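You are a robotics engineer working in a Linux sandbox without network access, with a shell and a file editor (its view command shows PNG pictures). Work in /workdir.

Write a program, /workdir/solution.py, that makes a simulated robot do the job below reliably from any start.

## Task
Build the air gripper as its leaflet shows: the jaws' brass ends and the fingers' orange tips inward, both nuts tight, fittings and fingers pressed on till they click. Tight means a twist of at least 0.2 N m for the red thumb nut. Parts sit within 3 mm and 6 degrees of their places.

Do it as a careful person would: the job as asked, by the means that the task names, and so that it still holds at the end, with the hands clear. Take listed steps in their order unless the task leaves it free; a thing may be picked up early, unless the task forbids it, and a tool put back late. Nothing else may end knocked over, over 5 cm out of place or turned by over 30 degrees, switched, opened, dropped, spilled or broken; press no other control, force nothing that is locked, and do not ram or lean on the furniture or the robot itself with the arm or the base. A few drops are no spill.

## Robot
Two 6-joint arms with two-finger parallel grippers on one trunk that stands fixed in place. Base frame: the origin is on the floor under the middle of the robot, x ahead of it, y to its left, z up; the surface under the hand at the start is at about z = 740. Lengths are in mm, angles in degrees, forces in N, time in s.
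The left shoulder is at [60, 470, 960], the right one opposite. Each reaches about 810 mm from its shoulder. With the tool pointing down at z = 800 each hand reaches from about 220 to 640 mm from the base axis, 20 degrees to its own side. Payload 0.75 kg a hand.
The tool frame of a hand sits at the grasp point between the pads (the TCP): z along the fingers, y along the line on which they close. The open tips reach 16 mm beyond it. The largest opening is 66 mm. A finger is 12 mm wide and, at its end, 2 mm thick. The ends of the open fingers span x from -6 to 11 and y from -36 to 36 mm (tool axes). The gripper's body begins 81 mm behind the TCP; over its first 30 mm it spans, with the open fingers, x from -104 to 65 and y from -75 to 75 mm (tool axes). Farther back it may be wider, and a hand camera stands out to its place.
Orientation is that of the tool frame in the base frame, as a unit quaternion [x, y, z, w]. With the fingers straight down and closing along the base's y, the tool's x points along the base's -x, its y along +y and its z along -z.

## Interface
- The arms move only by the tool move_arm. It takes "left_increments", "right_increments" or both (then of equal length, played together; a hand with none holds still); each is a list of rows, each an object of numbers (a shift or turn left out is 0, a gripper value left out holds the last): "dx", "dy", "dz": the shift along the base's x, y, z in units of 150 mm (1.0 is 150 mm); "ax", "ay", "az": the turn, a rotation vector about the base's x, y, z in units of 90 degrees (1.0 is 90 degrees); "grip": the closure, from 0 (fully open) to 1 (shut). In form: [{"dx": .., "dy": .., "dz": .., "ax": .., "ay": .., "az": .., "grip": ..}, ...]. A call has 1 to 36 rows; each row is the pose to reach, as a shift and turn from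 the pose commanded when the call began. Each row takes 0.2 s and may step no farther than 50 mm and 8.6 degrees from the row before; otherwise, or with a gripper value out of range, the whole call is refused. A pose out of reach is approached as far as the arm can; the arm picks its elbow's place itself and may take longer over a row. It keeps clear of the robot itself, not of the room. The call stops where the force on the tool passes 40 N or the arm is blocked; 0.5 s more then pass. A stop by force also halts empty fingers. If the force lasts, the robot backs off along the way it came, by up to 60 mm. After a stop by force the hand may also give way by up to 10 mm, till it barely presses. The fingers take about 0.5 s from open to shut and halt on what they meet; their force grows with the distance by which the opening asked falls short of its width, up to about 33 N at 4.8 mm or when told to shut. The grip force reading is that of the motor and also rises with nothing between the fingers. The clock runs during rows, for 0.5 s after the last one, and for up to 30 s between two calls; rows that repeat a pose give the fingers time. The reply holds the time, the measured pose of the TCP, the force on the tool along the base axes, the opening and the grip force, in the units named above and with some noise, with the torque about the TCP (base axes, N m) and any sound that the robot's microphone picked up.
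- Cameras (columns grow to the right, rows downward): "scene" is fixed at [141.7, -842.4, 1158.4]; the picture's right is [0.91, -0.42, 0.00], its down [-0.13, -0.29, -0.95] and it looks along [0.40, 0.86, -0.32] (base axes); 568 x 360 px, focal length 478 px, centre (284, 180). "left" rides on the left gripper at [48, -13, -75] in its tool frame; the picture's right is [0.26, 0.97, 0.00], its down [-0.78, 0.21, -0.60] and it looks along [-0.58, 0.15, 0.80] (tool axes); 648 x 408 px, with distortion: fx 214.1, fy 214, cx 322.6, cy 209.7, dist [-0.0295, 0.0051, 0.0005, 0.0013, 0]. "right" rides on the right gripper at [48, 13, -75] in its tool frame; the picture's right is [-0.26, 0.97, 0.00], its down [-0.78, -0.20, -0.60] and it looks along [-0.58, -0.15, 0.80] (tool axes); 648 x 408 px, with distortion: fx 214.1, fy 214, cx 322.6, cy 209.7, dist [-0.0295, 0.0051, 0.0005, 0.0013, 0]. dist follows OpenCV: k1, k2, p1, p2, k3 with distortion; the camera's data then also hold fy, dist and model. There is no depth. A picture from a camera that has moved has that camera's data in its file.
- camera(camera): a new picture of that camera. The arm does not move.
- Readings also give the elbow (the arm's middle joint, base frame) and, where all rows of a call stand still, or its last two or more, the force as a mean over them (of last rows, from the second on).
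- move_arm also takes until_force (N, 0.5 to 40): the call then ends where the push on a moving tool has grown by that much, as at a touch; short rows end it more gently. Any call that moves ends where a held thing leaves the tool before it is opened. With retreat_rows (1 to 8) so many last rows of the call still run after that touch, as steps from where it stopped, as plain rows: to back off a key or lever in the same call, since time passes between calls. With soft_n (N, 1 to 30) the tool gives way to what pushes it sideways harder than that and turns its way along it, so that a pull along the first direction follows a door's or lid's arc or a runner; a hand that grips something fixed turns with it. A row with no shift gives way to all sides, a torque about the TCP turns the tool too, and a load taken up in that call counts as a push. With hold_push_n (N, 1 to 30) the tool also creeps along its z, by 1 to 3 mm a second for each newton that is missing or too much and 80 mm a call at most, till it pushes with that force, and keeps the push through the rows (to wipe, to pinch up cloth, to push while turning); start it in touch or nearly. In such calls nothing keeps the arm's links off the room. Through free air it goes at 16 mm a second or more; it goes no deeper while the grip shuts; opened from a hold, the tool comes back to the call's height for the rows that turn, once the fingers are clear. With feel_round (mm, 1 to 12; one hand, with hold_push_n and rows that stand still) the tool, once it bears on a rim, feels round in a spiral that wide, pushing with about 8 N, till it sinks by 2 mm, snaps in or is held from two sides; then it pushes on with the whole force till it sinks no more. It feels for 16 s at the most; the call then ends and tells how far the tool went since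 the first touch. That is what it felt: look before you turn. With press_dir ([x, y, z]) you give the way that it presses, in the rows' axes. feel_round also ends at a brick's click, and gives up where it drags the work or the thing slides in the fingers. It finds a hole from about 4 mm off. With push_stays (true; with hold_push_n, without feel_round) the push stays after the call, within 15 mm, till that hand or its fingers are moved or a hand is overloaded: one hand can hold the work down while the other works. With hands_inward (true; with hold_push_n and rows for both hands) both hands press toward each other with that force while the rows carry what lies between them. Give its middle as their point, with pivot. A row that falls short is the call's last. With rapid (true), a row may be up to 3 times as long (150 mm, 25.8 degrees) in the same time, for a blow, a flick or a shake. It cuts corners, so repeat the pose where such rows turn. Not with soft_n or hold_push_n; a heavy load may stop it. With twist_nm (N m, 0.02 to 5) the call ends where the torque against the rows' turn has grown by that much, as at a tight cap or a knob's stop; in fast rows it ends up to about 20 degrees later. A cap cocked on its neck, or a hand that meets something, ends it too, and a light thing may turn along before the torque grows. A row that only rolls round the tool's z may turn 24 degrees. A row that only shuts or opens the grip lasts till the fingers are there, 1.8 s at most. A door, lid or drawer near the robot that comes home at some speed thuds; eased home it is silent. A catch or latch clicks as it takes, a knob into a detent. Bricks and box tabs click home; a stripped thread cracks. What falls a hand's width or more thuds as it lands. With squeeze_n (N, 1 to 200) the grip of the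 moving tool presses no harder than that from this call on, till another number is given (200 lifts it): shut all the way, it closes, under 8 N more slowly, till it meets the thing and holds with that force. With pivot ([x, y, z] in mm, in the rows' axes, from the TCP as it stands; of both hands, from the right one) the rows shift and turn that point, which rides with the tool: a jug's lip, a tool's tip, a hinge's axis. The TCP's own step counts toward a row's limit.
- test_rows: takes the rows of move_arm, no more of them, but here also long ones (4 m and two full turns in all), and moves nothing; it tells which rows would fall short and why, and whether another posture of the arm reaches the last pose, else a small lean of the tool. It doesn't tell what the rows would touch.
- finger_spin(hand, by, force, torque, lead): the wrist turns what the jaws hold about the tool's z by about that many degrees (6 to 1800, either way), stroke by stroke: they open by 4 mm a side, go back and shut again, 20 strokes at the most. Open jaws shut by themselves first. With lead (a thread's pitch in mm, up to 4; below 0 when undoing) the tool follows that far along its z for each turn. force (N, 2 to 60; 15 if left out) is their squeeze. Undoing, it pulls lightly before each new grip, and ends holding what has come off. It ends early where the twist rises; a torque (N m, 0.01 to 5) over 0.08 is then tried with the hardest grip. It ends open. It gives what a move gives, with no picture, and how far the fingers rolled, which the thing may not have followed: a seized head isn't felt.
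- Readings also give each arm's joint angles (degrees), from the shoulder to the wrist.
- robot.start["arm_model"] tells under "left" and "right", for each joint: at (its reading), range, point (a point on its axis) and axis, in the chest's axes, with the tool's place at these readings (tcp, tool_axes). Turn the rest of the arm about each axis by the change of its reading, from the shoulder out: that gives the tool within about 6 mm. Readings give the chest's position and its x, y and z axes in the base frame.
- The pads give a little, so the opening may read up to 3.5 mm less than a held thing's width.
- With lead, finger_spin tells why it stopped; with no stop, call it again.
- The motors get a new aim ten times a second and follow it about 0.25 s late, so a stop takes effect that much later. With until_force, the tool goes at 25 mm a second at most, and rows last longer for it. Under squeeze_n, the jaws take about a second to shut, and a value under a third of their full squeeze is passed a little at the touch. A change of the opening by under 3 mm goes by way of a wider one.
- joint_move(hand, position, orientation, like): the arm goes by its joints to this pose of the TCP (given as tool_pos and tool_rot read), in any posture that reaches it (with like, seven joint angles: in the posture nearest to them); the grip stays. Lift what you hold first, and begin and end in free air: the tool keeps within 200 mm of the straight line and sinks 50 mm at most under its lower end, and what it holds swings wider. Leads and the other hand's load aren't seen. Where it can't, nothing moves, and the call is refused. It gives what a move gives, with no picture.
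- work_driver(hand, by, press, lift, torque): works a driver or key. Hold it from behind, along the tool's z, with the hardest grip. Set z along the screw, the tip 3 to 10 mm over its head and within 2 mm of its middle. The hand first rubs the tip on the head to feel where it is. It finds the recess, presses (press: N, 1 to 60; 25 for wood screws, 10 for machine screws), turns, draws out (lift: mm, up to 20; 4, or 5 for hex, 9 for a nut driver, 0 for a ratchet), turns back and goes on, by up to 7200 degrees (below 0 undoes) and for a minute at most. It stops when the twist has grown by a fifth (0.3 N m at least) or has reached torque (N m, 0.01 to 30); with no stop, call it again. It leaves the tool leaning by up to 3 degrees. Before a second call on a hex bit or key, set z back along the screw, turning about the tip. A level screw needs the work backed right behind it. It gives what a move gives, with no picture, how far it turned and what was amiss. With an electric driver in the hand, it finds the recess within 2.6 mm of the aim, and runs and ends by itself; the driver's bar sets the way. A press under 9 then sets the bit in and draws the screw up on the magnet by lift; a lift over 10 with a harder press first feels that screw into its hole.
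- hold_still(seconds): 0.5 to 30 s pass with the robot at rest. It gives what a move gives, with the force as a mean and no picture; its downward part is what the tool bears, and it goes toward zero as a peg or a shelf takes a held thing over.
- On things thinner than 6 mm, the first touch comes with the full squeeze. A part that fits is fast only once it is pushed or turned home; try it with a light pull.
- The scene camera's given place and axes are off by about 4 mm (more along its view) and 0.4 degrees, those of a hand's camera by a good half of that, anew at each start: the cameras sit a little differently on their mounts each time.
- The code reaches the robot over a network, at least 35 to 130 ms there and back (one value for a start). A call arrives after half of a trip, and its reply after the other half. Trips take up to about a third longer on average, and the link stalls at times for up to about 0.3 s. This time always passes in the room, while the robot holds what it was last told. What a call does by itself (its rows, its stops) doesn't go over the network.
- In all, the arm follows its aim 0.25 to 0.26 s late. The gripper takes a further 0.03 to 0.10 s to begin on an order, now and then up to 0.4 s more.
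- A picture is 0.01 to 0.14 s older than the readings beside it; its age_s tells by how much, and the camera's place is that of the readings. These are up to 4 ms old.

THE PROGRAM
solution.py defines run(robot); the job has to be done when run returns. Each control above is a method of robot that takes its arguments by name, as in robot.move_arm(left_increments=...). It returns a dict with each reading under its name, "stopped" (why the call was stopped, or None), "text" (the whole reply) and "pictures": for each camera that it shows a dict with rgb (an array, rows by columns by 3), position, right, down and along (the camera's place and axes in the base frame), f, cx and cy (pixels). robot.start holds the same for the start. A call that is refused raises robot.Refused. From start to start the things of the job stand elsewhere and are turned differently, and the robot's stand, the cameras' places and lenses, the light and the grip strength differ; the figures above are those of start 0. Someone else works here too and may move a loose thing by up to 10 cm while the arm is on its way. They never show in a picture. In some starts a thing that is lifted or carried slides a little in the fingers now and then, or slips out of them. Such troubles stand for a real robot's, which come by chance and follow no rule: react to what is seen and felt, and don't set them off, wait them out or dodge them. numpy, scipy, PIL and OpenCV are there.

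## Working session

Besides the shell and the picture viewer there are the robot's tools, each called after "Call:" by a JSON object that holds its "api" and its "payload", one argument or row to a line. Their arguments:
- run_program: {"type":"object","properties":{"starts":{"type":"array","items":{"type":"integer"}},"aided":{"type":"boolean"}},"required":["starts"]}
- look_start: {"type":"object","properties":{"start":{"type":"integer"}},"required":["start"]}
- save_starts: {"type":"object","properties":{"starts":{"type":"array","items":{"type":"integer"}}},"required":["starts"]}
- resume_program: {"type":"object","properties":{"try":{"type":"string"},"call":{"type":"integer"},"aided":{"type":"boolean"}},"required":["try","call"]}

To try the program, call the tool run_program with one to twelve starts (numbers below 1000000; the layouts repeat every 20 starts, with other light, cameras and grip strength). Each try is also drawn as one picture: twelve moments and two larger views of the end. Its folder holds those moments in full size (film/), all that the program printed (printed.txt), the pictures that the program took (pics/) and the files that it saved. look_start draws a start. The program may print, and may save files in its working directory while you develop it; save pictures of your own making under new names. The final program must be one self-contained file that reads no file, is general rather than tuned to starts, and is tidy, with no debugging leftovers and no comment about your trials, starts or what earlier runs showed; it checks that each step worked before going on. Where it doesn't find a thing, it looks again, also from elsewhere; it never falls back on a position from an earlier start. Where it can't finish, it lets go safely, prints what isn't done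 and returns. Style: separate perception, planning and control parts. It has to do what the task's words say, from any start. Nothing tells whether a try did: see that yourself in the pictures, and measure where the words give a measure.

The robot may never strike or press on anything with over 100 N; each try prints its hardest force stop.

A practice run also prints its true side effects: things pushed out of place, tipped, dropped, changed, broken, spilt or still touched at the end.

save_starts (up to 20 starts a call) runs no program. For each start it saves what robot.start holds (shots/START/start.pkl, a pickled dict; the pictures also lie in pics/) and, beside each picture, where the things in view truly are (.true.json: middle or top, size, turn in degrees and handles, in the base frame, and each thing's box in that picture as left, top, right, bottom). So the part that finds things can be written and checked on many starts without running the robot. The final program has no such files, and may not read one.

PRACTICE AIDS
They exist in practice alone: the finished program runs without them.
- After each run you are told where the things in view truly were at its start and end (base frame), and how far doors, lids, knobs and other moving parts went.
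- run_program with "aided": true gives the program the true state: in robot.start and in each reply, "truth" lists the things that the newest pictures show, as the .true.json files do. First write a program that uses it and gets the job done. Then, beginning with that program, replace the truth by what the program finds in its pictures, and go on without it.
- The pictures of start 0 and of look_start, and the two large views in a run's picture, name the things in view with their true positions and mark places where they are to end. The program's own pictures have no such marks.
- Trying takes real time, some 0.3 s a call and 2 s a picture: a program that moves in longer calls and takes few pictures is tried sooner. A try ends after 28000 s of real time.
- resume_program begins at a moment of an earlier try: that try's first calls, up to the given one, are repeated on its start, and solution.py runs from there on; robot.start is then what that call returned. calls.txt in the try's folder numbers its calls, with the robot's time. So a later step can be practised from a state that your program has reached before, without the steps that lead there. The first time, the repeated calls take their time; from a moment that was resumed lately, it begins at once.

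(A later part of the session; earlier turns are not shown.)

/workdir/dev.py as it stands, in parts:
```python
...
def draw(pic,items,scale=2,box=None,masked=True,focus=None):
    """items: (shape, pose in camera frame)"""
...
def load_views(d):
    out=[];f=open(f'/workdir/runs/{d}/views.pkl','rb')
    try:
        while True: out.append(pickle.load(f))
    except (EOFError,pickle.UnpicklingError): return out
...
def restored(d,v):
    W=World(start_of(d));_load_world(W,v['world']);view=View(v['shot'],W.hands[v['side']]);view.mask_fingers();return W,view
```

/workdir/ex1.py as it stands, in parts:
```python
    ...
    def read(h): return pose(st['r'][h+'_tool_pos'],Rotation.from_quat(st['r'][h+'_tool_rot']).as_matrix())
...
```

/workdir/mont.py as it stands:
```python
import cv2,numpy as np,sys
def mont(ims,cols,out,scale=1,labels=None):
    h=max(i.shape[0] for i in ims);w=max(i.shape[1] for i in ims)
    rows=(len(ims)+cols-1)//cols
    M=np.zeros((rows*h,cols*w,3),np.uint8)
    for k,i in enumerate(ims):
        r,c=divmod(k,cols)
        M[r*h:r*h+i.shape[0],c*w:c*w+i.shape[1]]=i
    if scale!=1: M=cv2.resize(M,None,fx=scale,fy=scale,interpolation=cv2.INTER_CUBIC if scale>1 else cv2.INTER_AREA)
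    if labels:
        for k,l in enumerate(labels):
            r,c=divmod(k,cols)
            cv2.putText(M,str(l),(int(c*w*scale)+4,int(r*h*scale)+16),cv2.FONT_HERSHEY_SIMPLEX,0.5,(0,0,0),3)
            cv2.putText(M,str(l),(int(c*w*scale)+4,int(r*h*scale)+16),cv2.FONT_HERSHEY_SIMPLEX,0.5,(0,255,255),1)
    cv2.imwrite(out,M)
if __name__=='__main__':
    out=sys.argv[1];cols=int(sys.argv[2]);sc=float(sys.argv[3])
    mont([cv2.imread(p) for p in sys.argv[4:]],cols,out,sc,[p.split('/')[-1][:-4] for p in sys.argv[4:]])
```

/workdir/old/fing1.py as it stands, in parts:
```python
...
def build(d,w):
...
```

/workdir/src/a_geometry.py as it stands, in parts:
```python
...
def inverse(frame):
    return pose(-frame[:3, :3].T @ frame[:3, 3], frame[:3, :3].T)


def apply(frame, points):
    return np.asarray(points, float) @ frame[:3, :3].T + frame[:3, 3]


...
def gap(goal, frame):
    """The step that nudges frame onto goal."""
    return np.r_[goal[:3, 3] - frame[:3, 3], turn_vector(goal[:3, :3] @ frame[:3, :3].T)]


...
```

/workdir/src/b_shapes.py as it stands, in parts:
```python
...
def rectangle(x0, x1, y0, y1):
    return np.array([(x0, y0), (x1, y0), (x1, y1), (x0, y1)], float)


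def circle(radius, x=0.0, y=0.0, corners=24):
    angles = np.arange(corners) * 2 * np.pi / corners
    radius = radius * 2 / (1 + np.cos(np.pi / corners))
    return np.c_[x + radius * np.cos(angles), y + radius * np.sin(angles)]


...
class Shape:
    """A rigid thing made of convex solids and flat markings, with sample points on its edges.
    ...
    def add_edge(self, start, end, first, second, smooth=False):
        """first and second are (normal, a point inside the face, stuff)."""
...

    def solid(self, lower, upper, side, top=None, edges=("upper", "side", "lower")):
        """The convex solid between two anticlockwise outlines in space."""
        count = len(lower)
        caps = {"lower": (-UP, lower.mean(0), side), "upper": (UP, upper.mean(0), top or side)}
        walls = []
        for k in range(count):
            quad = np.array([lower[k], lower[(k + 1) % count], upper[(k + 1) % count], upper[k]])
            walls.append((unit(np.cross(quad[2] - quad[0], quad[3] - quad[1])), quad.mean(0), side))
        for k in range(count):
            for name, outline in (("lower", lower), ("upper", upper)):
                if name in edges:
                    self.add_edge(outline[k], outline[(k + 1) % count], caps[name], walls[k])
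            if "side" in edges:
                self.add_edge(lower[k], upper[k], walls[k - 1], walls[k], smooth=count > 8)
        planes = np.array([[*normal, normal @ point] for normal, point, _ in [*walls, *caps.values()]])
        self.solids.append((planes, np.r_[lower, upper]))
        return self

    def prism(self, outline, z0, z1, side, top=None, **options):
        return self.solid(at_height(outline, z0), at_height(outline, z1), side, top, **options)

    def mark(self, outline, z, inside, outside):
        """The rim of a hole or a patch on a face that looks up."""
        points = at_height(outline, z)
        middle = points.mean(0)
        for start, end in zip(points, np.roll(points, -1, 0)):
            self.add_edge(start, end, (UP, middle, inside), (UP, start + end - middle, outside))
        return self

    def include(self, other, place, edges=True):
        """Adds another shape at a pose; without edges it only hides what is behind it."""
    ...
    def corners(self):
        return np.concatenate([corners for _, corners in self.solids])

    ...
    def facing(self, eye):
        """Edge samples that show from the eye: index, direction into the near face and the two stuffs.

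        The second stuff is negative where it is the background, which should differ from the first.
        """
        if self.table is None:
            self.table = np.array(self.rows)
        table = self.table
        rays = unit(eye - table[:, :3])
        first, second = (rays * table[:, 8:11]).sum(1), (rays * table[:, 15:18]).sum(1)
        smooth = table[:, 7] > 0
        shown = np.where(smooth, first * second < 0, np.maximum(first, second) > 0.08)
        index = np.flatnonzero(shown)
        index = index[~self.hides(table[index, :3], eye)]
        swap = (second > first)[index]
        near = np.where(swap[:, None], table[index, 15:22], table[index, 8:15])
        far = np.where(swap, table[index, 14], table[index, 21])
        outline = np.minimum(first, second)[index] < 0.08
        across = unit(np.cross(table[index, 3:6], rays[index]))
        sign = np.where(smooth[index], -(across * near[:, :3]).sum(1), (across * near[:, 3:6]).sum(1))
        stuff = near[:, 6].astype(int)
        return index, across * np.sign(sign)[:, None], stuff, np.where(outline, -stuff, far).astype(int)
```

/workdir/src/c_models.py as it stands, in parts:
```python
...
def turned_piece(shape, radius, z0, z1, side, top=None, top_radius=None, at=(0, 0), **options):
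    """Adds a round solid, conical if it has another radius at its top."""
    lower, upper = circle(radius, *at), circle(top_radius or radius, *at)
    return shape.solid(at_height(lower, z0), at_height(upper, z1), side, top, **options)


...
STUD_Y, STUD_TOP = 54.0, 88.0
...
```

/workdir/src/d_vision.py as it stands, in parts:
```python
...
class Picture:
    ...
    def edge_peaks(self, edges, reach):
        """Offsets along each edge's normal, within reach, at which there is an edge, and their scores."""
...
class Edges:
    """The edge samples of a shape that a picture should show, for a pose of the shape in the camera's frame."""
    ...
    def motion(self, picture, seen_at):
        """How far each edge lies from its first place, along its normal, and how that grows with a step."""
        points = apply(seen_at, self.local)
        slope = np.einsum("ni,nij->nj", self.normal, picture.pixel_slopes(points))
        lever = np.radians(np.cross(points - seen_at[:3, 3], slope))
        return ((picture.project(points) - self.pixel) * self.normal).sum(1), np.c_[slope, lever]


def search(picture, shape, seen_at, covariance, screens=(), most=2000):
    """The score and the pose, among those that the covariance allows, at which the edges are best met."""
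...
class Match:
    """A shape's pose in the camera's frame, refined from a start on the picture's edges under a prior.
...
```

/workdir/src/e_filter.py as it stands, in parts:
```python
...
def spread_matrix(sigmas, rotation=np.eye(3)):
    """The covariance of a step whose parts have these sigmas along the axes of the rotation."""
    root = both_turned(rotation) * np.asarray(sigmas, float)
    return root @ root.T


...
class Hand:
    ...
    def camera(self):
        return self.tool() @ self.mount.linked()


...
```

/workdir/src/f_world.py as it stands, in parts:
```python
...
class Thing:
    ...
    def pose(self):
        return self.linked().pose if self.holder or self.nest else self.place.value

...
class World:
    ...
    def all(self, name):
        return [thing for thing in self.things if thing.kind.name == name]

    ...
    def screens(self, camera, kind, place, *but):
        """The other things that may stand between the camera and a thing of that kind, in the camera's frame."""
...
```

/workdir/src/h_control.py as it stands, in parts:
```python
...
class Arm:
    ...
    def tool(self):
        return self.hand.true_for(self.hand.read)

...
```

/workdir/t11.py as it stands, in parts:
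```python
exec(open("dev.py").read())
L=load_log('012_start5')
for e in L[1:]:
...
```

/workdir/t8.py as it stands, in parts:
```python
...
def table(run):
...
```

View /workdir/v/a.png

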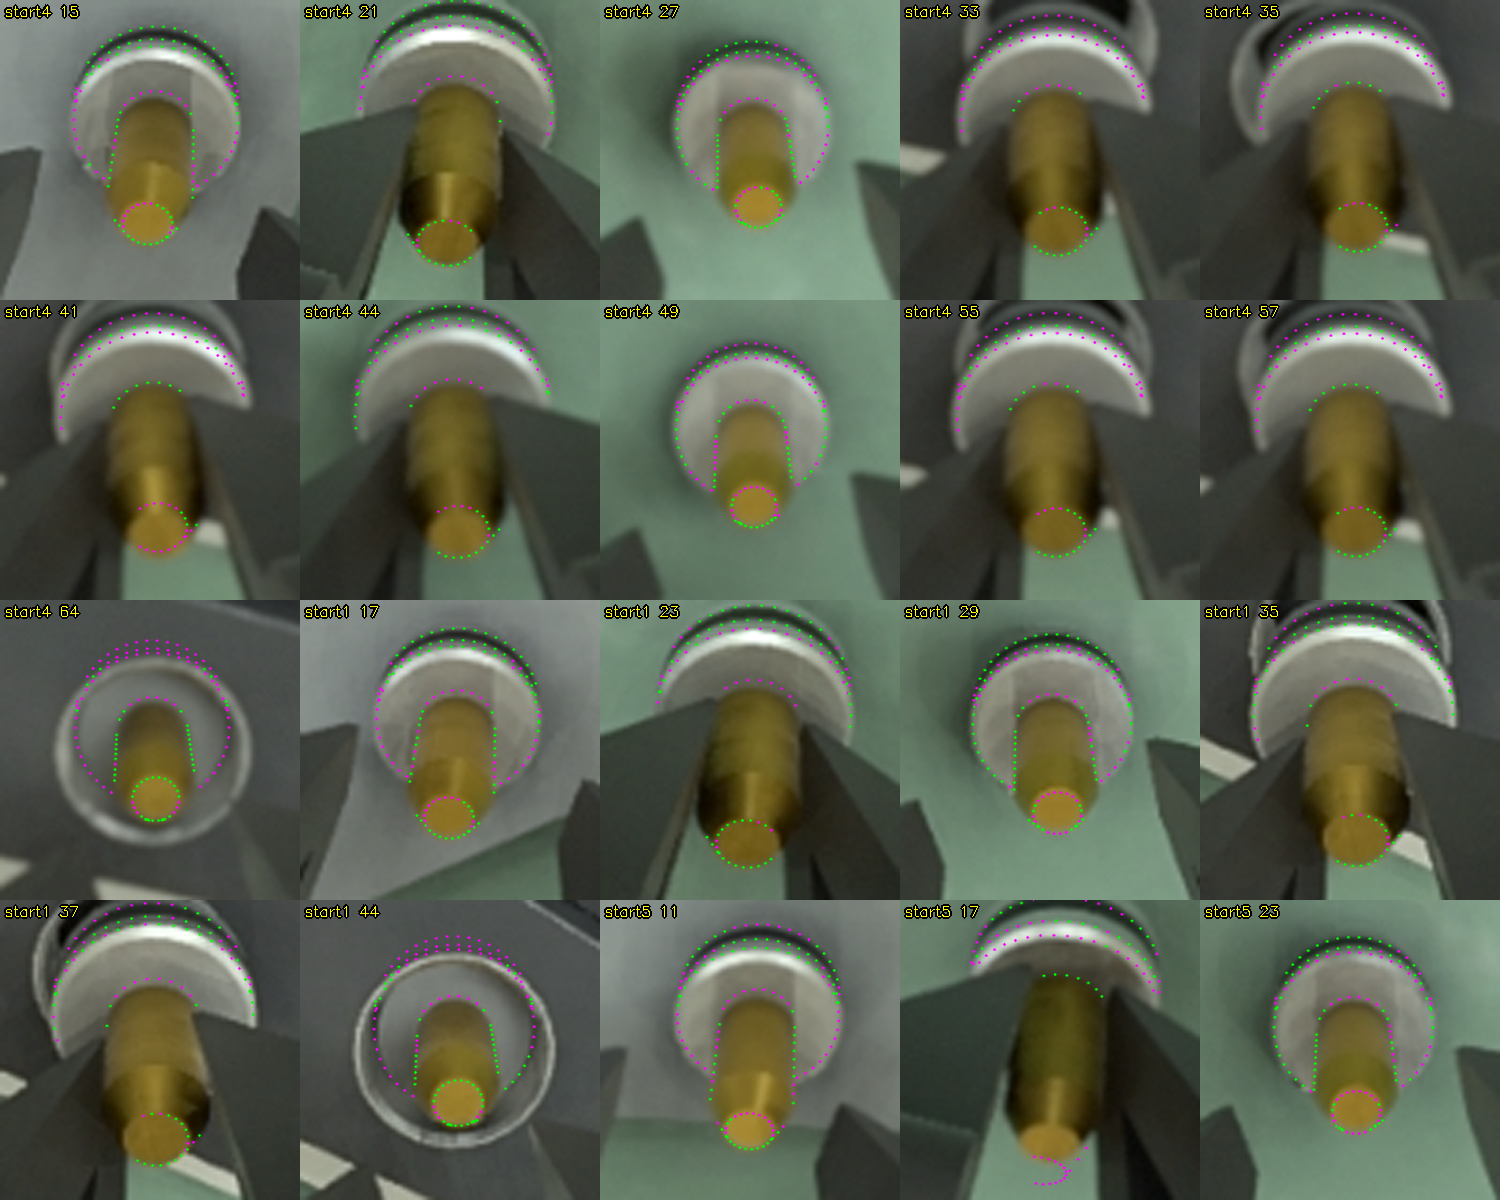

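```bash
cd /workdir; cat > fd.py <<'E'
"""fit dims of a kind over close-up views"""
from dev import *
import functools
def closeups(name,runs,far=75,side=40):
    out=[]
    for run in runs:
        for v in load_views(run):
            W,view=restored(run,v);cam=view.hand.camera().pose;back=inverse(cam)
            for t in W.all(name):
                if not t.known or (t.holder and t.holder is not view.hand) or W.things.index(t) not in v['seen']: continue
                m=apply(inverse(view.hand.tool().pose)@t.pose,t.kind.middle)
                if np.hypot(m[0],m[1])<side and m[2]<far and (t.holder or t.pose[2,3]<757):
                    held=bool(t.holder)
                    sig=(1.5,1.5,1.2,2,2,0.01 if t.kind.round else 2) if held else (2,2,.5,.4,.4,0.01 if t.kind.round else 3)
                    out.append(dict(pic=view.picture,prior=back@t.pose,cov=spread_matrix(sig,cam[:3,:3].T),screens=W.screens(cam,t.kind,t.pose,t),lab=f"{run[-6:]} {v['call']}{'H'*held}",held=held))
    return out
def fit_dims(build,d,free,views,iters=6,sig=1.0):
    d=dict(d);d0=dict(d)
    for v in views: v['pose']=v['prior']
    for it in range(iters):
        S=build(d);T=np.array(S.rows)[:,:3];J=[]
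        for k in free:
            for eps in (1e-3,-1e-3):
                T2=np.array(build({**d,k:d[k]+eps}).rows)[:,:3]
                if T2.shape==T.shape: break
            J.append((T2-T)/eps)
        J=np.stack(J,-1);tree=cKDTree(T)
        H=np.eye(len(free))/sig**2;g=np.array([d0[k]-d[k] for k in free])/sig**2;sup=[]
        for v in views:
            pic=v['pic'];start=search(pic,S,v['prior'],v['cov'],v['screens'])[1] if it<2 else v['pose']
            m=Match(pic,S,v['prior'],v['cov'],start,v['screens']);v['pose']=m.pose;sup.append(m.support);v['support']=m.support
            if m.support<.2: continue
            E=Edges(pic,S,m.pose,v['screens']);reach=3 if it<3 else 2
            off,sc=pic.edge_peaks(E,reach);mer=sc*np.exp(-.5*(off/(.5*reach))**2);ch=mer.argmax(0),np.arange(len(E));w=mer[ch]*E.weight/.8**2
            _,A=E.motion(pic,m.pose);B=np.einsum('ni,ij,njk->nk',A[:,:3],m.pose[:3,:3],J[tree.query(E.local)[1]])
            K=np.linalg.inv(v['cov']);AA=(A.T*w)@A+K;AB=(A.T*w)@B;ra=A.T@(w*off[ch])+K@gap(v['prior'],m.pose)
            H+=(B.T*w)@B-AB.T@np.linalg.solve(AA,AB);g+=B.T@(w*off[ch])-AB.T@np.linalg.solve(AA,ra)
        st=np.linalg.solve(H,g)
        for k,s in zip(free,st): d[k]+=s
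        held=np.array([v['held'] for v in views]);sup=np.array(sup)
        print(it,f'held {sup[held].mean():.3f} free {sup[~held].mean():.3f}',{k:round(float(d[k]),2) for k in free})
    return d
def show_fit(S,views,half=40,n=20):
    vs=views[::max(1,len(views)//n)][:n];mid=S.corners().mean(0)
    mont([draw(v['pic'],[(S,v['pose'])],150/half,half,masked=False,focus=apply(v['pose'],mid)) for v in vs],5,'v/a.png',labels=[v['lab']+f" {v['support']:.2f}" for v in vs])
RUNS=['011_start0','011_start2','011_start4','012_start1','012_start4','012_start5']
E
cat > fd1.py <<'E'
exec(open('fd.py').read())
def piston(d):
    shape = turned_piece(Shape(), d['ro'], d['z0'], d['z1'], "black", edges=())
    turned_piece(shape, d['rd'], d['z1'], d['z2'], "bright",edges=('lower','side','upper'))
    turned_piece(shape, d['rr'], d['z2'], d['z3'], "gold", edges=("side", "lower"))
    return turned_piece(shape, d['rr'], d['z3'], d['z4'], "gold", top_radius=d['rt'], edges=("side", "upper","lower"))
V=closeups('piston',RUNS);print(len(V))
d=fit_dims(piston,dict(ro=12.7,z0=0,z1=7,rd=12.8,z2=10,rr=5.9,z3=29.5,z4=35,rt=3.3),['z1','rd','z2','rr','z3','z4','rt'],V,7)
show_fit(piston(d),V)
E
time python3 fd1.py
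```

```text
38
0 held 0.446 free 0.433 {'z1': 7.28, 'rd': 12.87, 'z2': 10.59, 'rr': 5.91, 'z3': 29.01, 'z4': 34.32, 'rt': 3.44}
1 held 0.457 free 0.461 {'z1': 7.25, 'rd': 12.85, 'z2': 10.78, 'rr': 5.94, 'z3': 28.97, 'z4': 34.22, 'rt': 3.46}
2 held 0.457 free 0.459 {'z1': 7.19, 'rd': 12.83, 'z2': 10.86, 'rr': 5.96, 'z3': 28.95, 'z4': 34.2, 'rt': 3.46}
3 held 0.459 free 0.456 {'z1': 7.19, 'rd': 12.85, 'z2': 10.85, 'rr': 5.94, 'z3': 29.01, 'z4': 34.27, 'rt': 3.46}
4 held 0.458 free 0.457 {'z1': 7.2, 'rd': 12.86, 'z2': 10.84, 'rr': 5.93, 'z3': 29.04, 'z4': 34.29, 'rt': 3.46}
5 held 0.456 free 0.459 {'z1': 7.21, 'rd': 12.86, 'z2': 10.82, 'rr': 5.93, 'z3': 29.05, 'z4': 34.29, 'rt': 3.46}
6 held 0.457 free 0.460 {'z1': 7.22, 'rd': 12.87, 'z2': 10.81, 'rr': 5.92, 'z3': 29.05, 'z4': 34.29, 'rt': 3.46}
real	0m44.568s
user	0m42.463s
sys	0m1.678s
```

View /workdir/v/a.png

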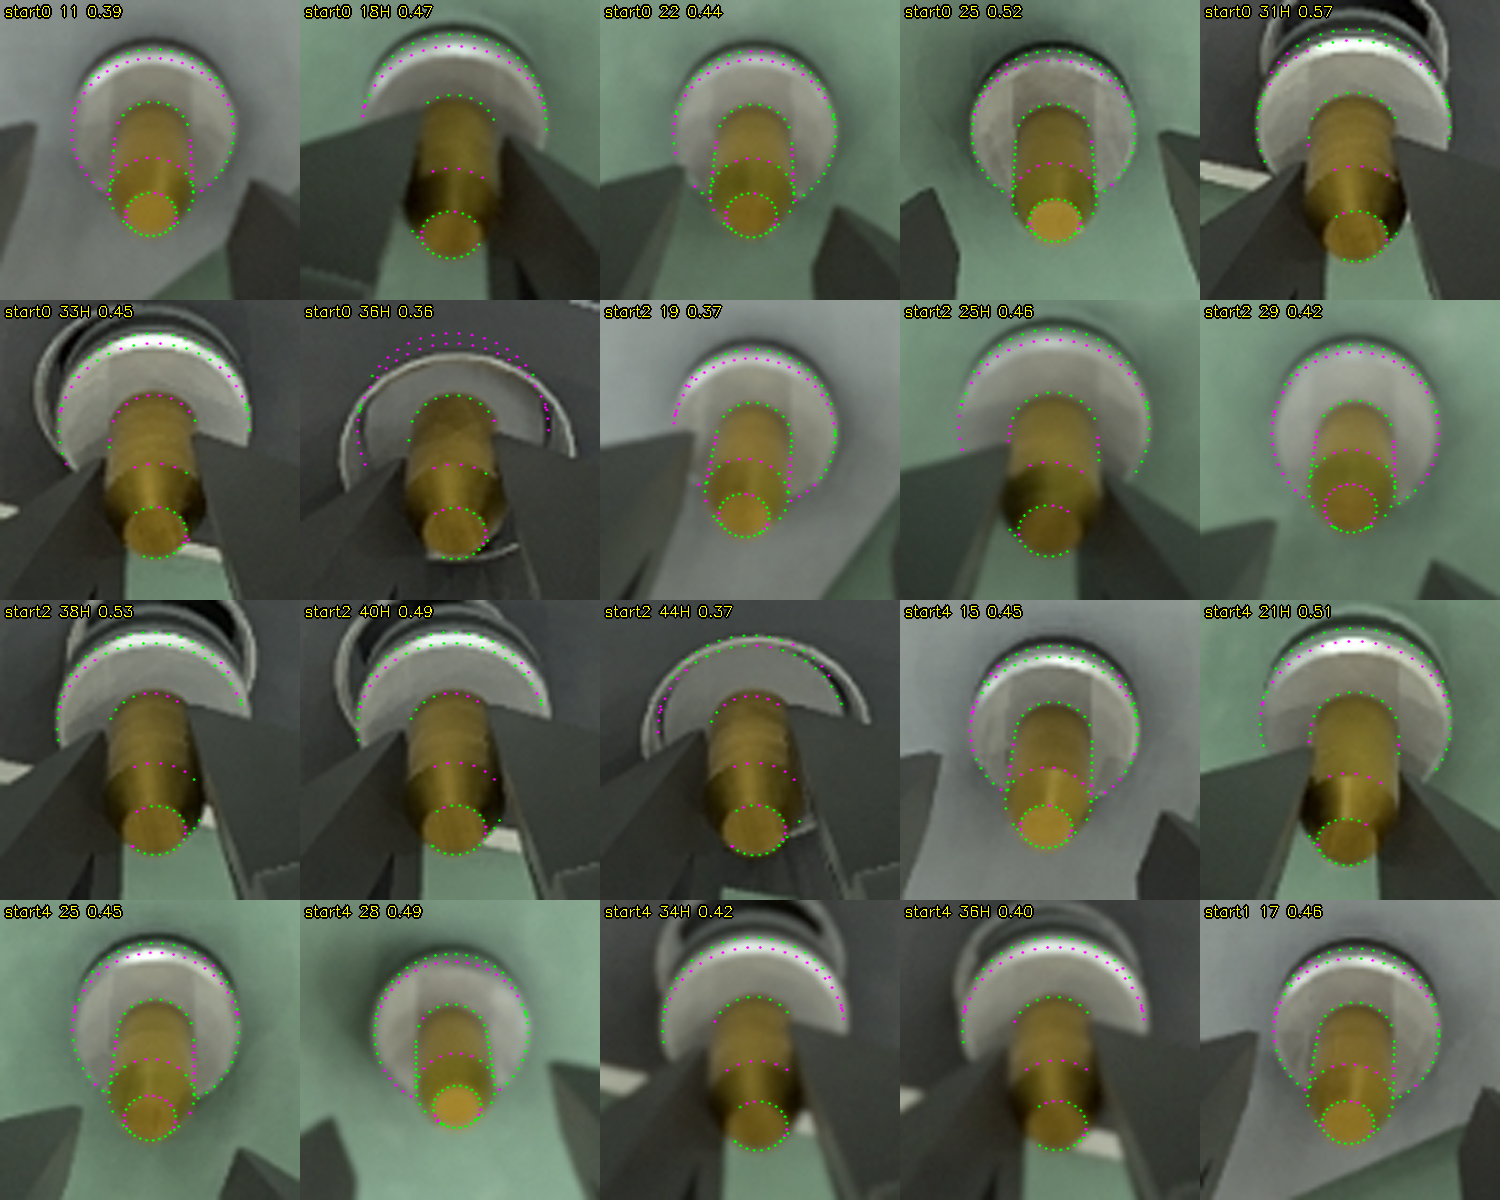

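```bash
cd /workdir; python3 - <<'E'
import re
p='src/b_shapes.py';s=open(p).read()
s=s.replace('''    def solid(self, lower, upper, side, top=None, edges=("upper", "side", "lower")):
        """The convex solid between two anticlockwise outlines in space."""''','''    def solid(self, lower, upper, side, top=None, edges=("upper", "side", "lower"), rounded=False):
        """The convex solid between two anticlockwise outlines in space. A rounded top shows only as an outline."""''')
s=s.replace('''                    self.add_edge(outline[k], outline[(k + 1) % count], caps[name], walls[k])''','''                    self.add_edge(outline[k], outline[(k + 1) % count], caps[name], walls[k], rounded and name == "upper")''')
s=s.replace('''        sign = np.where(smooth[index], -(across * near[:, :3]).sum(1), (across * near[:, 3:6]).sum(1))''','''        inward = np.where(smooth[index, None], -table[index, 8:11] - table[index, 15:18], near[:, 3:6])
        sign = (across * inward).sum(1)''')
open(p,'w').write(s)
E
cat > fd1.py <<'E'
exec(open('fd.py').read())
def piston(d):
    shape = turned_piece(Shape(), d['ro'], d['z0'], d['z1'], "black", edges=())
    turned_piece(shape, d['rd'], d['z1'], d['z2'], "bright",rounded=True)
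    turned_piece(shape, d['rr'], d['z2'], d['z3'], "gold", edges=("side", "lower"))
    return turned_piece(shape, d['rr'], d['z3'], d['z4'], "gold", top_radius=d['rt'], edges=("side", "upper"))
def nut(d):
    shape = turned_piece(Shape(), d['r1'], 0, d['z1'], "red")
    return turned_piece(shape, d['r2'], d['z1'], d['z2'], "red").mark(circle(d['rh']), d['z2'], "any", "red")
def sensor(d):
    shape = turned_piece(Shape(), d['r1'], 0, d['z1'], "steel", edges=("side", "lower"))
    return turned_piece(shape, d['r2'], d['z1'], d['z2'], "gold")
def fitting(d):
    shape = turned_piece(Shape(), d['r0'], 0, d['z0'], "steel", edges=("side", "lower"))
    turned_piece(shape, d['r1'], d['z0'], d['z1'], "steel", edges=("side",))
    return turned_piece(shape, d['r2'], d['z1'], d['z2'], "blue").mark(circle(d['rh']), d['z2'], "any", "blue")
def jaw(d):
    shape = Shape().prism(rectangle(-d['x'], d['x'], -d['y0'], d['y1']), 0, d['z1'], "steel", "bright")
    shape.prism(rectangle(-d['x2'], d['x2'], d['y1'], d['y2']), 0, d['zb'], "gold")
    return shape.prism(rectangle(-d['px'], d['px'], -d['py'], d['py']), d['z1'], d['z2'], "steel", "bright", edges=("side", "upper"))
def finger(d):
    shape = Shape().prism(rectangle(-d['x'], d['x'], -d['y'], d['y']), 0, d['z'], "black")
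    shape.prism(rectangle(-d['x2'], d['x2'], d['y'], 15.5), d['z1'], d['z2'], "orange", edges=())
    tip = Shape().prism(rectangle(-d['x2'], d['x2'], d['y'], d['y2']), d['z1'], d['z2'], "orange")
    return shape.include(tip, np.eye(4))
def guide(d):
    shape = Shape().prism(rectangle(-d['x'], d['x'], -d['y'], d['y']), 0, d['z'], 'steel', 'grey')
    shape.mark(rectangle(-d['sx'], d['sx'], -d['sy'], d['sy']), d['z'], 'steel', 'grey')
    for end in (-1, 1): shape.mark(circle(d['r'], 0, end * STUD_Y), d['z'], "any", 'grey')
    return shape
D=dict(piston=dict(ro=12.7,z0=0,z1=7.2,rd=12.87,z2=10.8,rr=5.92,z3=29.05,z4=34.3,rt=3.46),
nut=dict(r1=7.1,z1=16.5,r2=12.6,z2=26.8,rh=4.3),sensor=dict(r1=4.45,z1=24.5,r2=6.45,z2=43.7),fitting=dict(r0=4.45,z0=11,r1=7.0,z1=28.8,r2=6.95,z2=31.9,rh=2.9),
jaw=dict(x=7.95,y0=10.01,y1=10.01,z1=10.9,x2=7.9,y2=16.01,zb=10.9,px=5.85,py=5.85,z2=30.8),finger=dict(x=9.15,y=9.25,z=51.7,x2=9.2,z1=36.3,z2=51.8,y2=20.5),guide=dict(x=23.9,y=65.9,z=16.01,sx=8.66,sy=34.6,r=4.8))
name=sys.argv[1];V=closeups(name,RUNS);print(len(V));b=globals()[name]
d=fit_dims(b,D[name],[k for k in D[name] if k not in('ro',) and not(name=='piston' and k=='z0')],V,5)
show_fit(b(d),V,{'guide':150,'finger':60}.get(name,40));os.system(f'cp v/a.png v/fit_{name}.png')
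E
(for n in piston sensor jaw; do python3 fd1.py $n | sed -n '1,2p;$p'; done > /tmp/a.txt; ) ; for n in fitting nut finger guide; do python3 fd1.py $n | sed -n '1,2p;$p'; done; cat /tmp/a.txt
```

```text
0
0
85
0 held 0.522 free 0.524 {'r1': 7.28, 'z1': 16.18, 'r2': 12.59, 'z2': 26.75, 'rh': 4.38}
4 held 0.526 free 0.522 {'r1': 7.31, 'z1': 16.14, 'r2': 12.58, 'z2': 26.75, 'rh': 4.38}
26
0 held 0.510 free 0.551 {'x': 9.28, 'y': 9.36, 'z': 51.37, 'x2': 9.42, 'z1': 35.81, 'z2': 51.58, 'y2': 20.68}
4 held 0.576 free 0.586 {'x': 9.3, 'y': 9.37, 'z': 51.28, 'x2': 9.5, 'z1': 35.71, 'z2': 51.53, 'y2': 20.72}
12
0 held 0.388 free 0.580 {'x': 23.98, 'y': 65.98, 'z': 15.84, 'sx': 8.5, 'sy': 34.46, 'r': 4.58}
4 held 0.523 free 0.619 {'x': 24.06, 'y': 66.06, 'z': 15.52, 'sx': 8.46, 'sy': 34.42, 'r': 4.54}
38
0 held 0.562 free 0.517 {'z1': 7.43, 'rd': 12.94, 'z2': 10.4, 'rr': 5.84, 'z3': 29.21, 'z4': 34.34, 'rt': 3.45}
4 held 0.566 free 0.515 {'z1': 7.46, 'rd': 12.96, 'z2': 10.36, 'rr': 5.84, 'z3': 29.17, 'z4': 34.33, 'rt': 3.45}
0
0
24
0 held 0.423 free 0.540 {'x': 8.03, 'y0': 10.02, 'y1': 9.89, 'z1': 10.84, 'x2': 7.84, 'y2': 16.0, 'zb': 10.78, 'px': 5.88, 'py': 5.92, 'z2': 30.33}
4 held 0.429 free 0.552 {'x': 8.03, 'y0': 10.07, 'y1': 9.83, 'z1': 10.87, 'x2': 7.82, 'y2': 15.97, 'zb': 10.85, 'px': 5.88, 'py': 5.91, 'z2': 30.37}Traceback (most recent call last):
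  File "/workdir/fd1.py", line 35, in <module>
    d=fit_dims(b,D[name],[k for k in D[name] if k not in('ro',) and not(name=='piston' and k=='z0')],V,5)
  File "<string>", line 41, in fit_dims
IndexError: arrays used as indices must be of integer (or boolean) type
Traceback (most recent call last):
  File "/workdir/fd1.py", line 35, in <module>
    d=fit_dims(b,D[name],[k for k in D[name] if k not in('ro',) and not(name=='piston' and k=='z0')],V,5)
  File "<string>", line 41, in fit_dims
IndexError: arrays used as indices must be of integer (or boolean) type
```

```bash
cd /workdir; sed -i "s/^RUNS=.*/RUNS=os.environ.get('RUNS','011_start0,011_start2,011_start4,012_start1,012_start4,012_start5').split(',')/" fd.py; ls runs/00[6-9]* runs/010*| grep -v ckpt | head -60 | tr '\n' ' '; for n in fitting sensor; do RUNS=008_start0,008_start21,008_start42,009_start0,010_start0 python3 fd1.py $n 2>&1| sed -n '1,2p;$p'; done
```

```text
runs/006_start0: calls.txt film film.png log.pkl notes.txt pics printed.txt solution.py  runs/007_start0: calls.txt film film.png log.pkl notes.txt pics printed.txt solution.py views.pkl  runs/008_start0: calls.txt film film.png log.pkl notes.txt pics printed.txt solution.py views.pkl  runs/008_start21: calls.txt film film.png log.pkl notes.txt pics printed.txt solution.py views.pkl  runs/008_start42: calls.txt film film.png log.pkl notes.txt pics printed.txt solution.py views.pkl  runs/009_start0: calls.txt film film.png log.pkl notes.txt 9
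0 held 0.518 free 0.470 {'r0': 4.25, 'z0': 11.0, 'r1': 7.0, 'z1': 28.46, 'r2': 7.05, 'z2': 31.61, 'rh': 3.01}
4 held 0.554 free 0.513 {'r0': 4.07, 'z0': 11.0, 'r1': 6.77, 'z1': 28.35, 'r2': 7.07, 'z2': 31.63, 'rh': 3.02}
12
0 held 0.474 free 0.550 {'r1': 4.11, 'z1': 24.26, 'r2': 6.44, 'z2': 43.16}
4 held 0.589 free 0.604 {'r1': 3.96, 'z1': 24.11, 'r2': 6.48, 'z2': 42.93}
```

View /workdir/v/fit_guide.png

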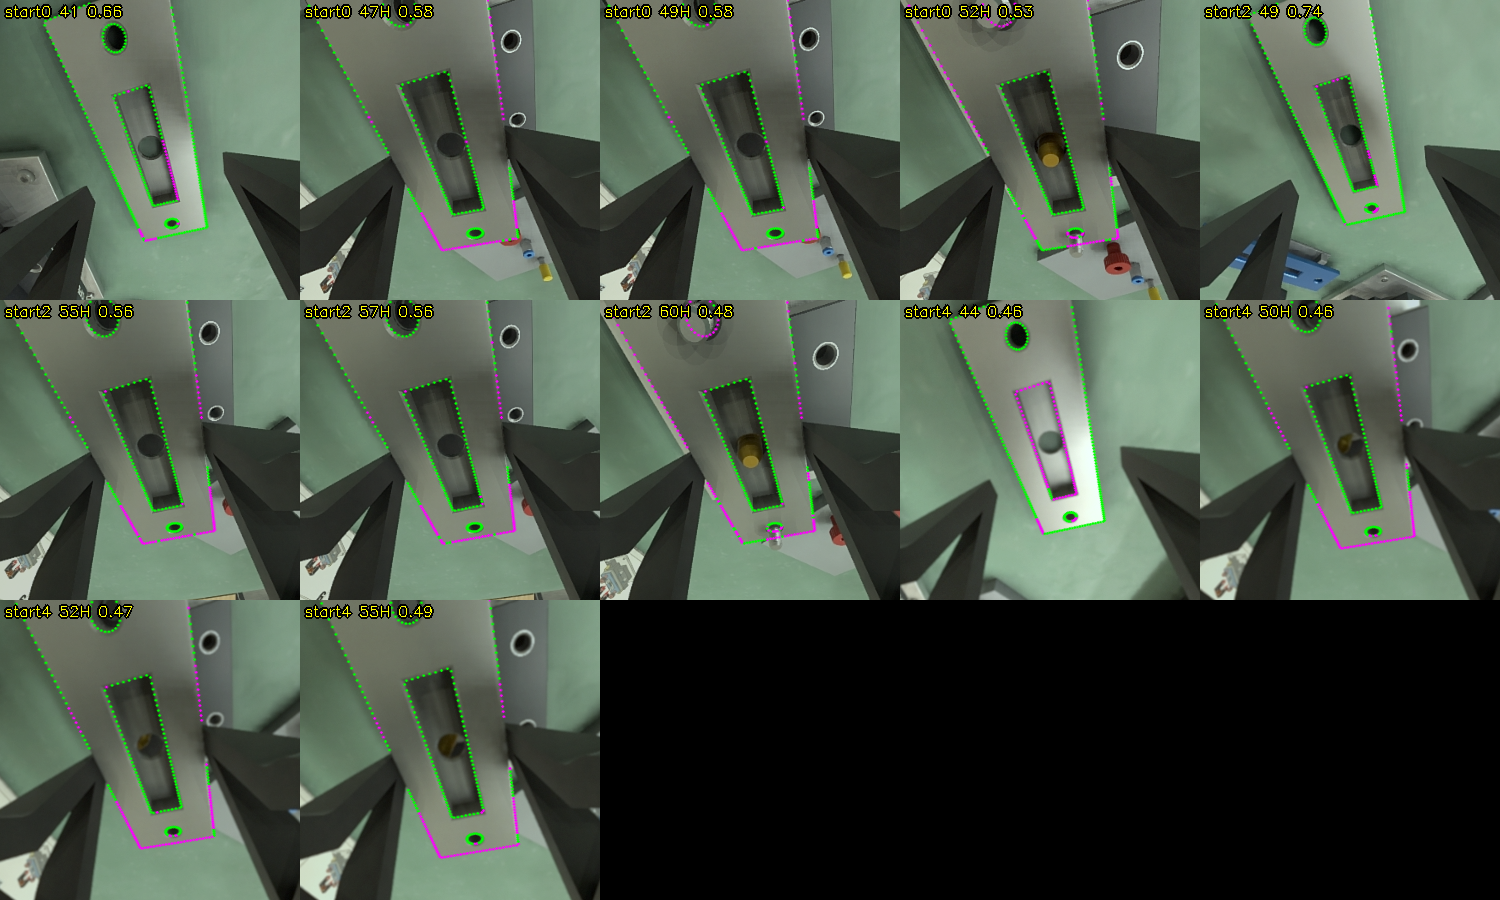

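View /workdir/v/fit_jaw.png

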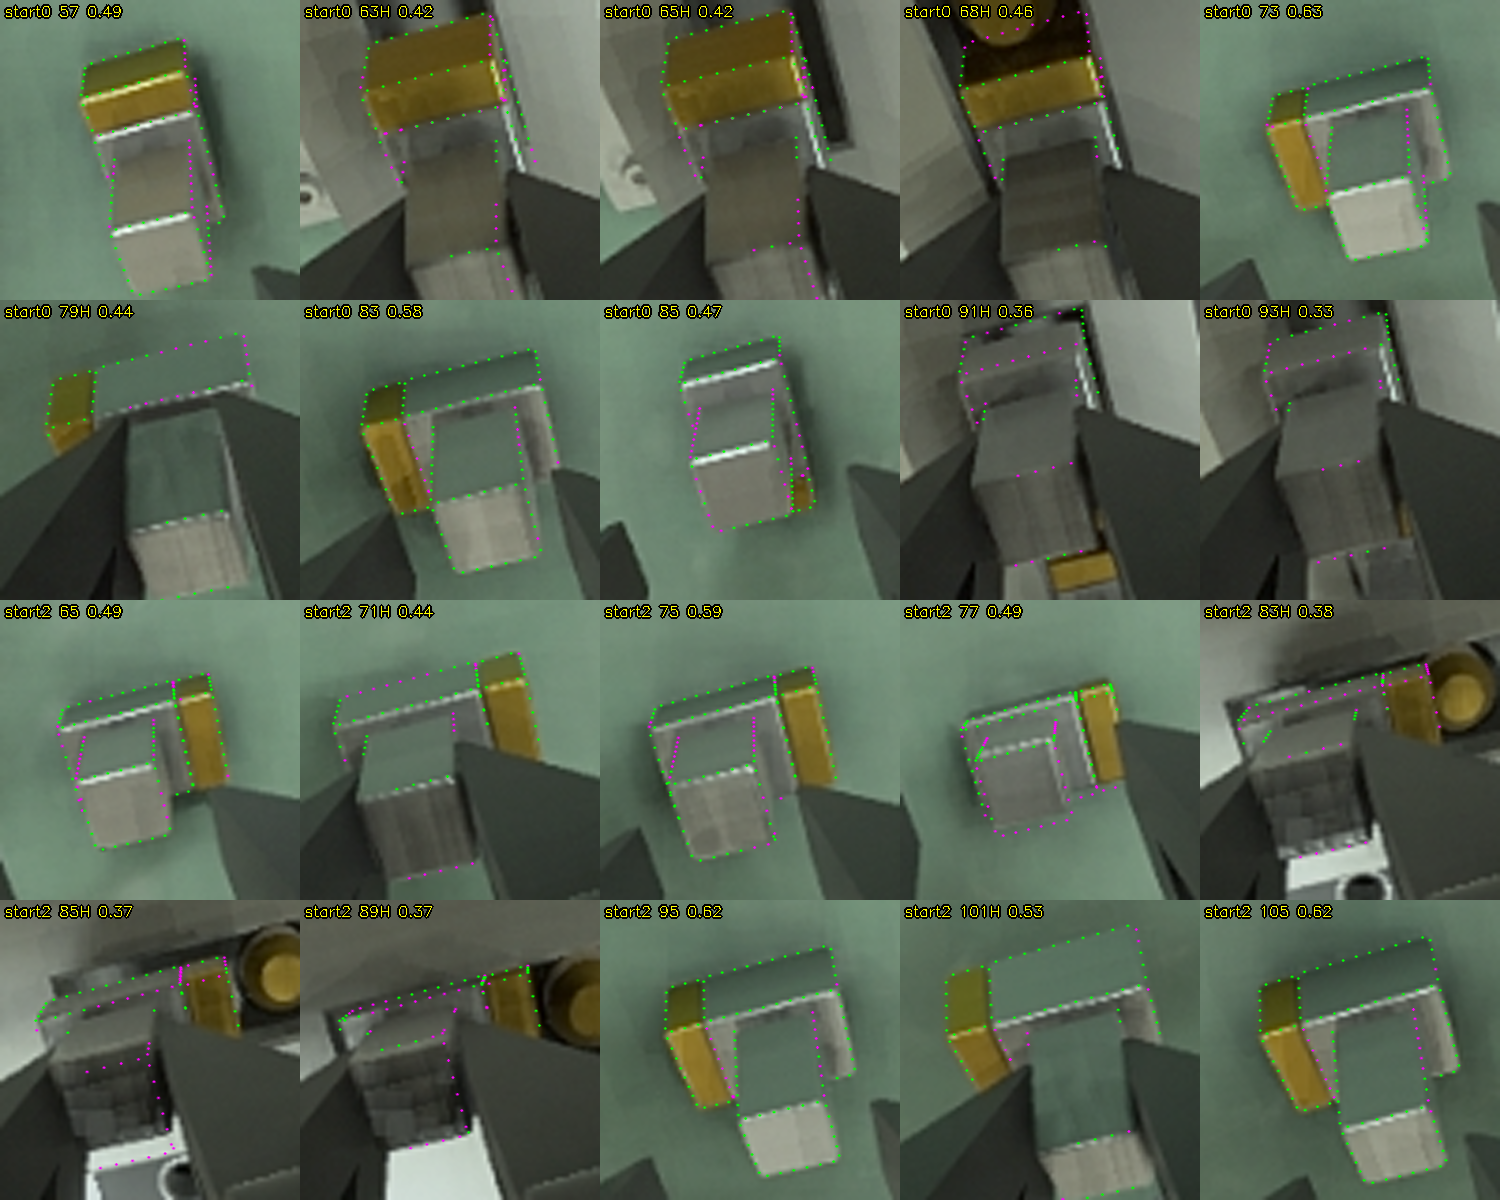

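```bash
cd /workdir; cat > fd2.py <<'E'
exec(open('fd.py').read())
def cover(d):
    shape = Shape().prism(rectangle(-d['x'], d['x'], -d['y'], d['y']), 0, d['z'], 'blue', 'blue')
    shape.mark(rectangle(-d['sx'], d['sx'], -d['sy'], d['sy']), d['z'], 'any', 'blue')
    for end in (-1, 1): shape.mark(circle(d['r'], 0, end * STUD_Y), d['z'], "any", 'blue')
    return shape
def body(d):
    shape = Shape().prism(rectangle(-d['bx'], d['bx'], -d['by'], d['by']), 0, d['bz'], "steel", "bright", edges=("upper",))
    shape.prism(rectangle(-d['mx'], d['mx'], -d['my'], d['my']), d['m0'], 58, "black", "dim")
    shape.prism(rectangle(-d['fx'], -d['mx'], -d['fy'], d['fy']), d['m0'], d['fz'], "black", "dim")
    shape.mark(circle(d['br']), 58, "bright", "dim")
    for side in (-1, 1):
        shape.prism(rectangle(-d['ex'], d['ex'], *sorted((side * d['my'], side * d['ey']))), d['m0'], d['ez'], "black", "dim")
        shape.mark(circle(d['pr'], -d['px'], side*d['py']), d['fz'], "bright", "dim")
        shape.mark(circle(d['pr'], 0, side*d['sy']), d['ez'], "bright", "dim")
        stud = (0, side * STUD_Y)
        turned_piece(shape, d['tr'], 58, d['tz'] - 2, "steel", at=stud, edges=("side",))
        turned_piece(shape, d['tr'], d['tz'] - 2, d['tz'], "steel", "bright", d['tr2'], at=stud, edges=("upper",))
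    return shape
D=dict(cover=dict(x=23.9,y=65.9,z=5.01,sx=7.7,sy=32.1,r=4.8),body=dict(bx=59.7,by=84.7,bz=10,mx=23.85,my=65.85,m0=22,fx=55.7,fy=43.85,fz=42,br=14.9,ex=10.85,ey=91.8,ez=46,pr=5.85,px=43,py=25,sy=82,tr=3.9,tz=88,tr2=3))
name=sys.argv[1];V=closeups(name,RUNS,*((130,95) if name=='body' else ()));print(len(V));b=globals()[name]
if name=='body': V=V[::len(V)//30];V[0]['held']=True
d=fit_dims(b,D[name],list(D[name]),V,4)
show_fit(b(d),V,150,10);os.system(f'cp v/a.png v/fit_{name}.png')
E
python3 fd2.py cover & RUNS=008_start0,008_start21,008_start42,009_start0,010_start0,012_start1,012_start5 python3 fd2.py body > /tmp/b.txt; wait; cat /tmp/b.txt
```

```text
12
0 held 0.485 free 0.461 {'x': 23.82, 'y': 65.99, 'z': 5.15, 'sx': 7.38, 'sy': 32.14, 'r': 4.65}
1 held 0.480 free 0.479 {'x': 23.73, 'y': 65.91, 'z': 5.35, 'sx': 7.06, 'sy': 32.07, 'r': 4.48}
2 held 0.500 free 0.502 {'x': 23.7, 'y': 65.86, 'z': 5.47, 'sx': 6.7, 'sy': 32.0, 'r': 4.41}
3 held 0.566 free 0.568 {'x': 23.69, 'y': 65.82, 'z': 5.55, 'sx': 6.62, 'sy': 31.93, 'r': 4.39}
67
0 held 0.588 free 0.633 {'bx': 59.64, 'by': 84.54, 'bz': 9.87, 'mx': 23.81, 'my': 65.75, 'm0': 22.56, 'fx': 55.71, 'fy': 43.8, 'fz': 41.92, 'br': 14.94, 'ex': 10.75, 'ey': 91.61, 'ez': 46.14, 'pr': 5.87, 'px': 42.91, 'py': 25.0, 'sy': 81.91, 'tr': 3.86, 'tz': 87.5, 'tr2': 3.0}
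1 held 0.620 free 0.639 {'bx': 59.62, 'by': 84.51, 'bz': 9.89, 'mx': 23.81, 'my': 65.73, 'm0': 22.65, 'fx': 55.73, 'fy': 43.8, 'fz': 41.85, 'br': 14.94, 'ex': 10.72, 'ey': 91.57, 'ez': 46.19, 'pr': 5.87, 'px': 42.89, 'py': 25.0, 'sy': 81.87, 'tr': 3.85, 'tz': 87.43, 'tr2': 3.02}
2 held 0.619 free 0.639 {'bx': 59.62, 'by': 84.51, 'bz': 9.9, 'mx': 23.8, 'my': 65.73, 'm0': 22.65, 'fx': 55.74, 'fy': 43.8, 'fz': 41.83, 'br': 14.94, 'ex': 10.72, 'ey': 91.57, 'ez': 46.2, 'pr': 5.87, 'px': 42.88, 'py': 25.01, 'sy': 81.87, 'tr': 3.84, 'tz': 87.43, 'tr2': 3.03}
3 held 0.619 free 0.638 {'bx': 59.65, 'by': 84.53, 'bz': 9.85, 'mx': 23.78, 'my': 65.73, 'm0': 22.63, 'fx': 55.75, 'fy': 43.79, 'fz': 41.92, 'br': 14.94, 'ex': 10.75, 'ey': 91.58, 'ez': 46.15, 'pr': 5.87, 'px': 42.89, 'py': 25.0, 'sy': 81.89, 'tr': 3.85, 'tz': 87.48, 'tr2': 3.0}
```

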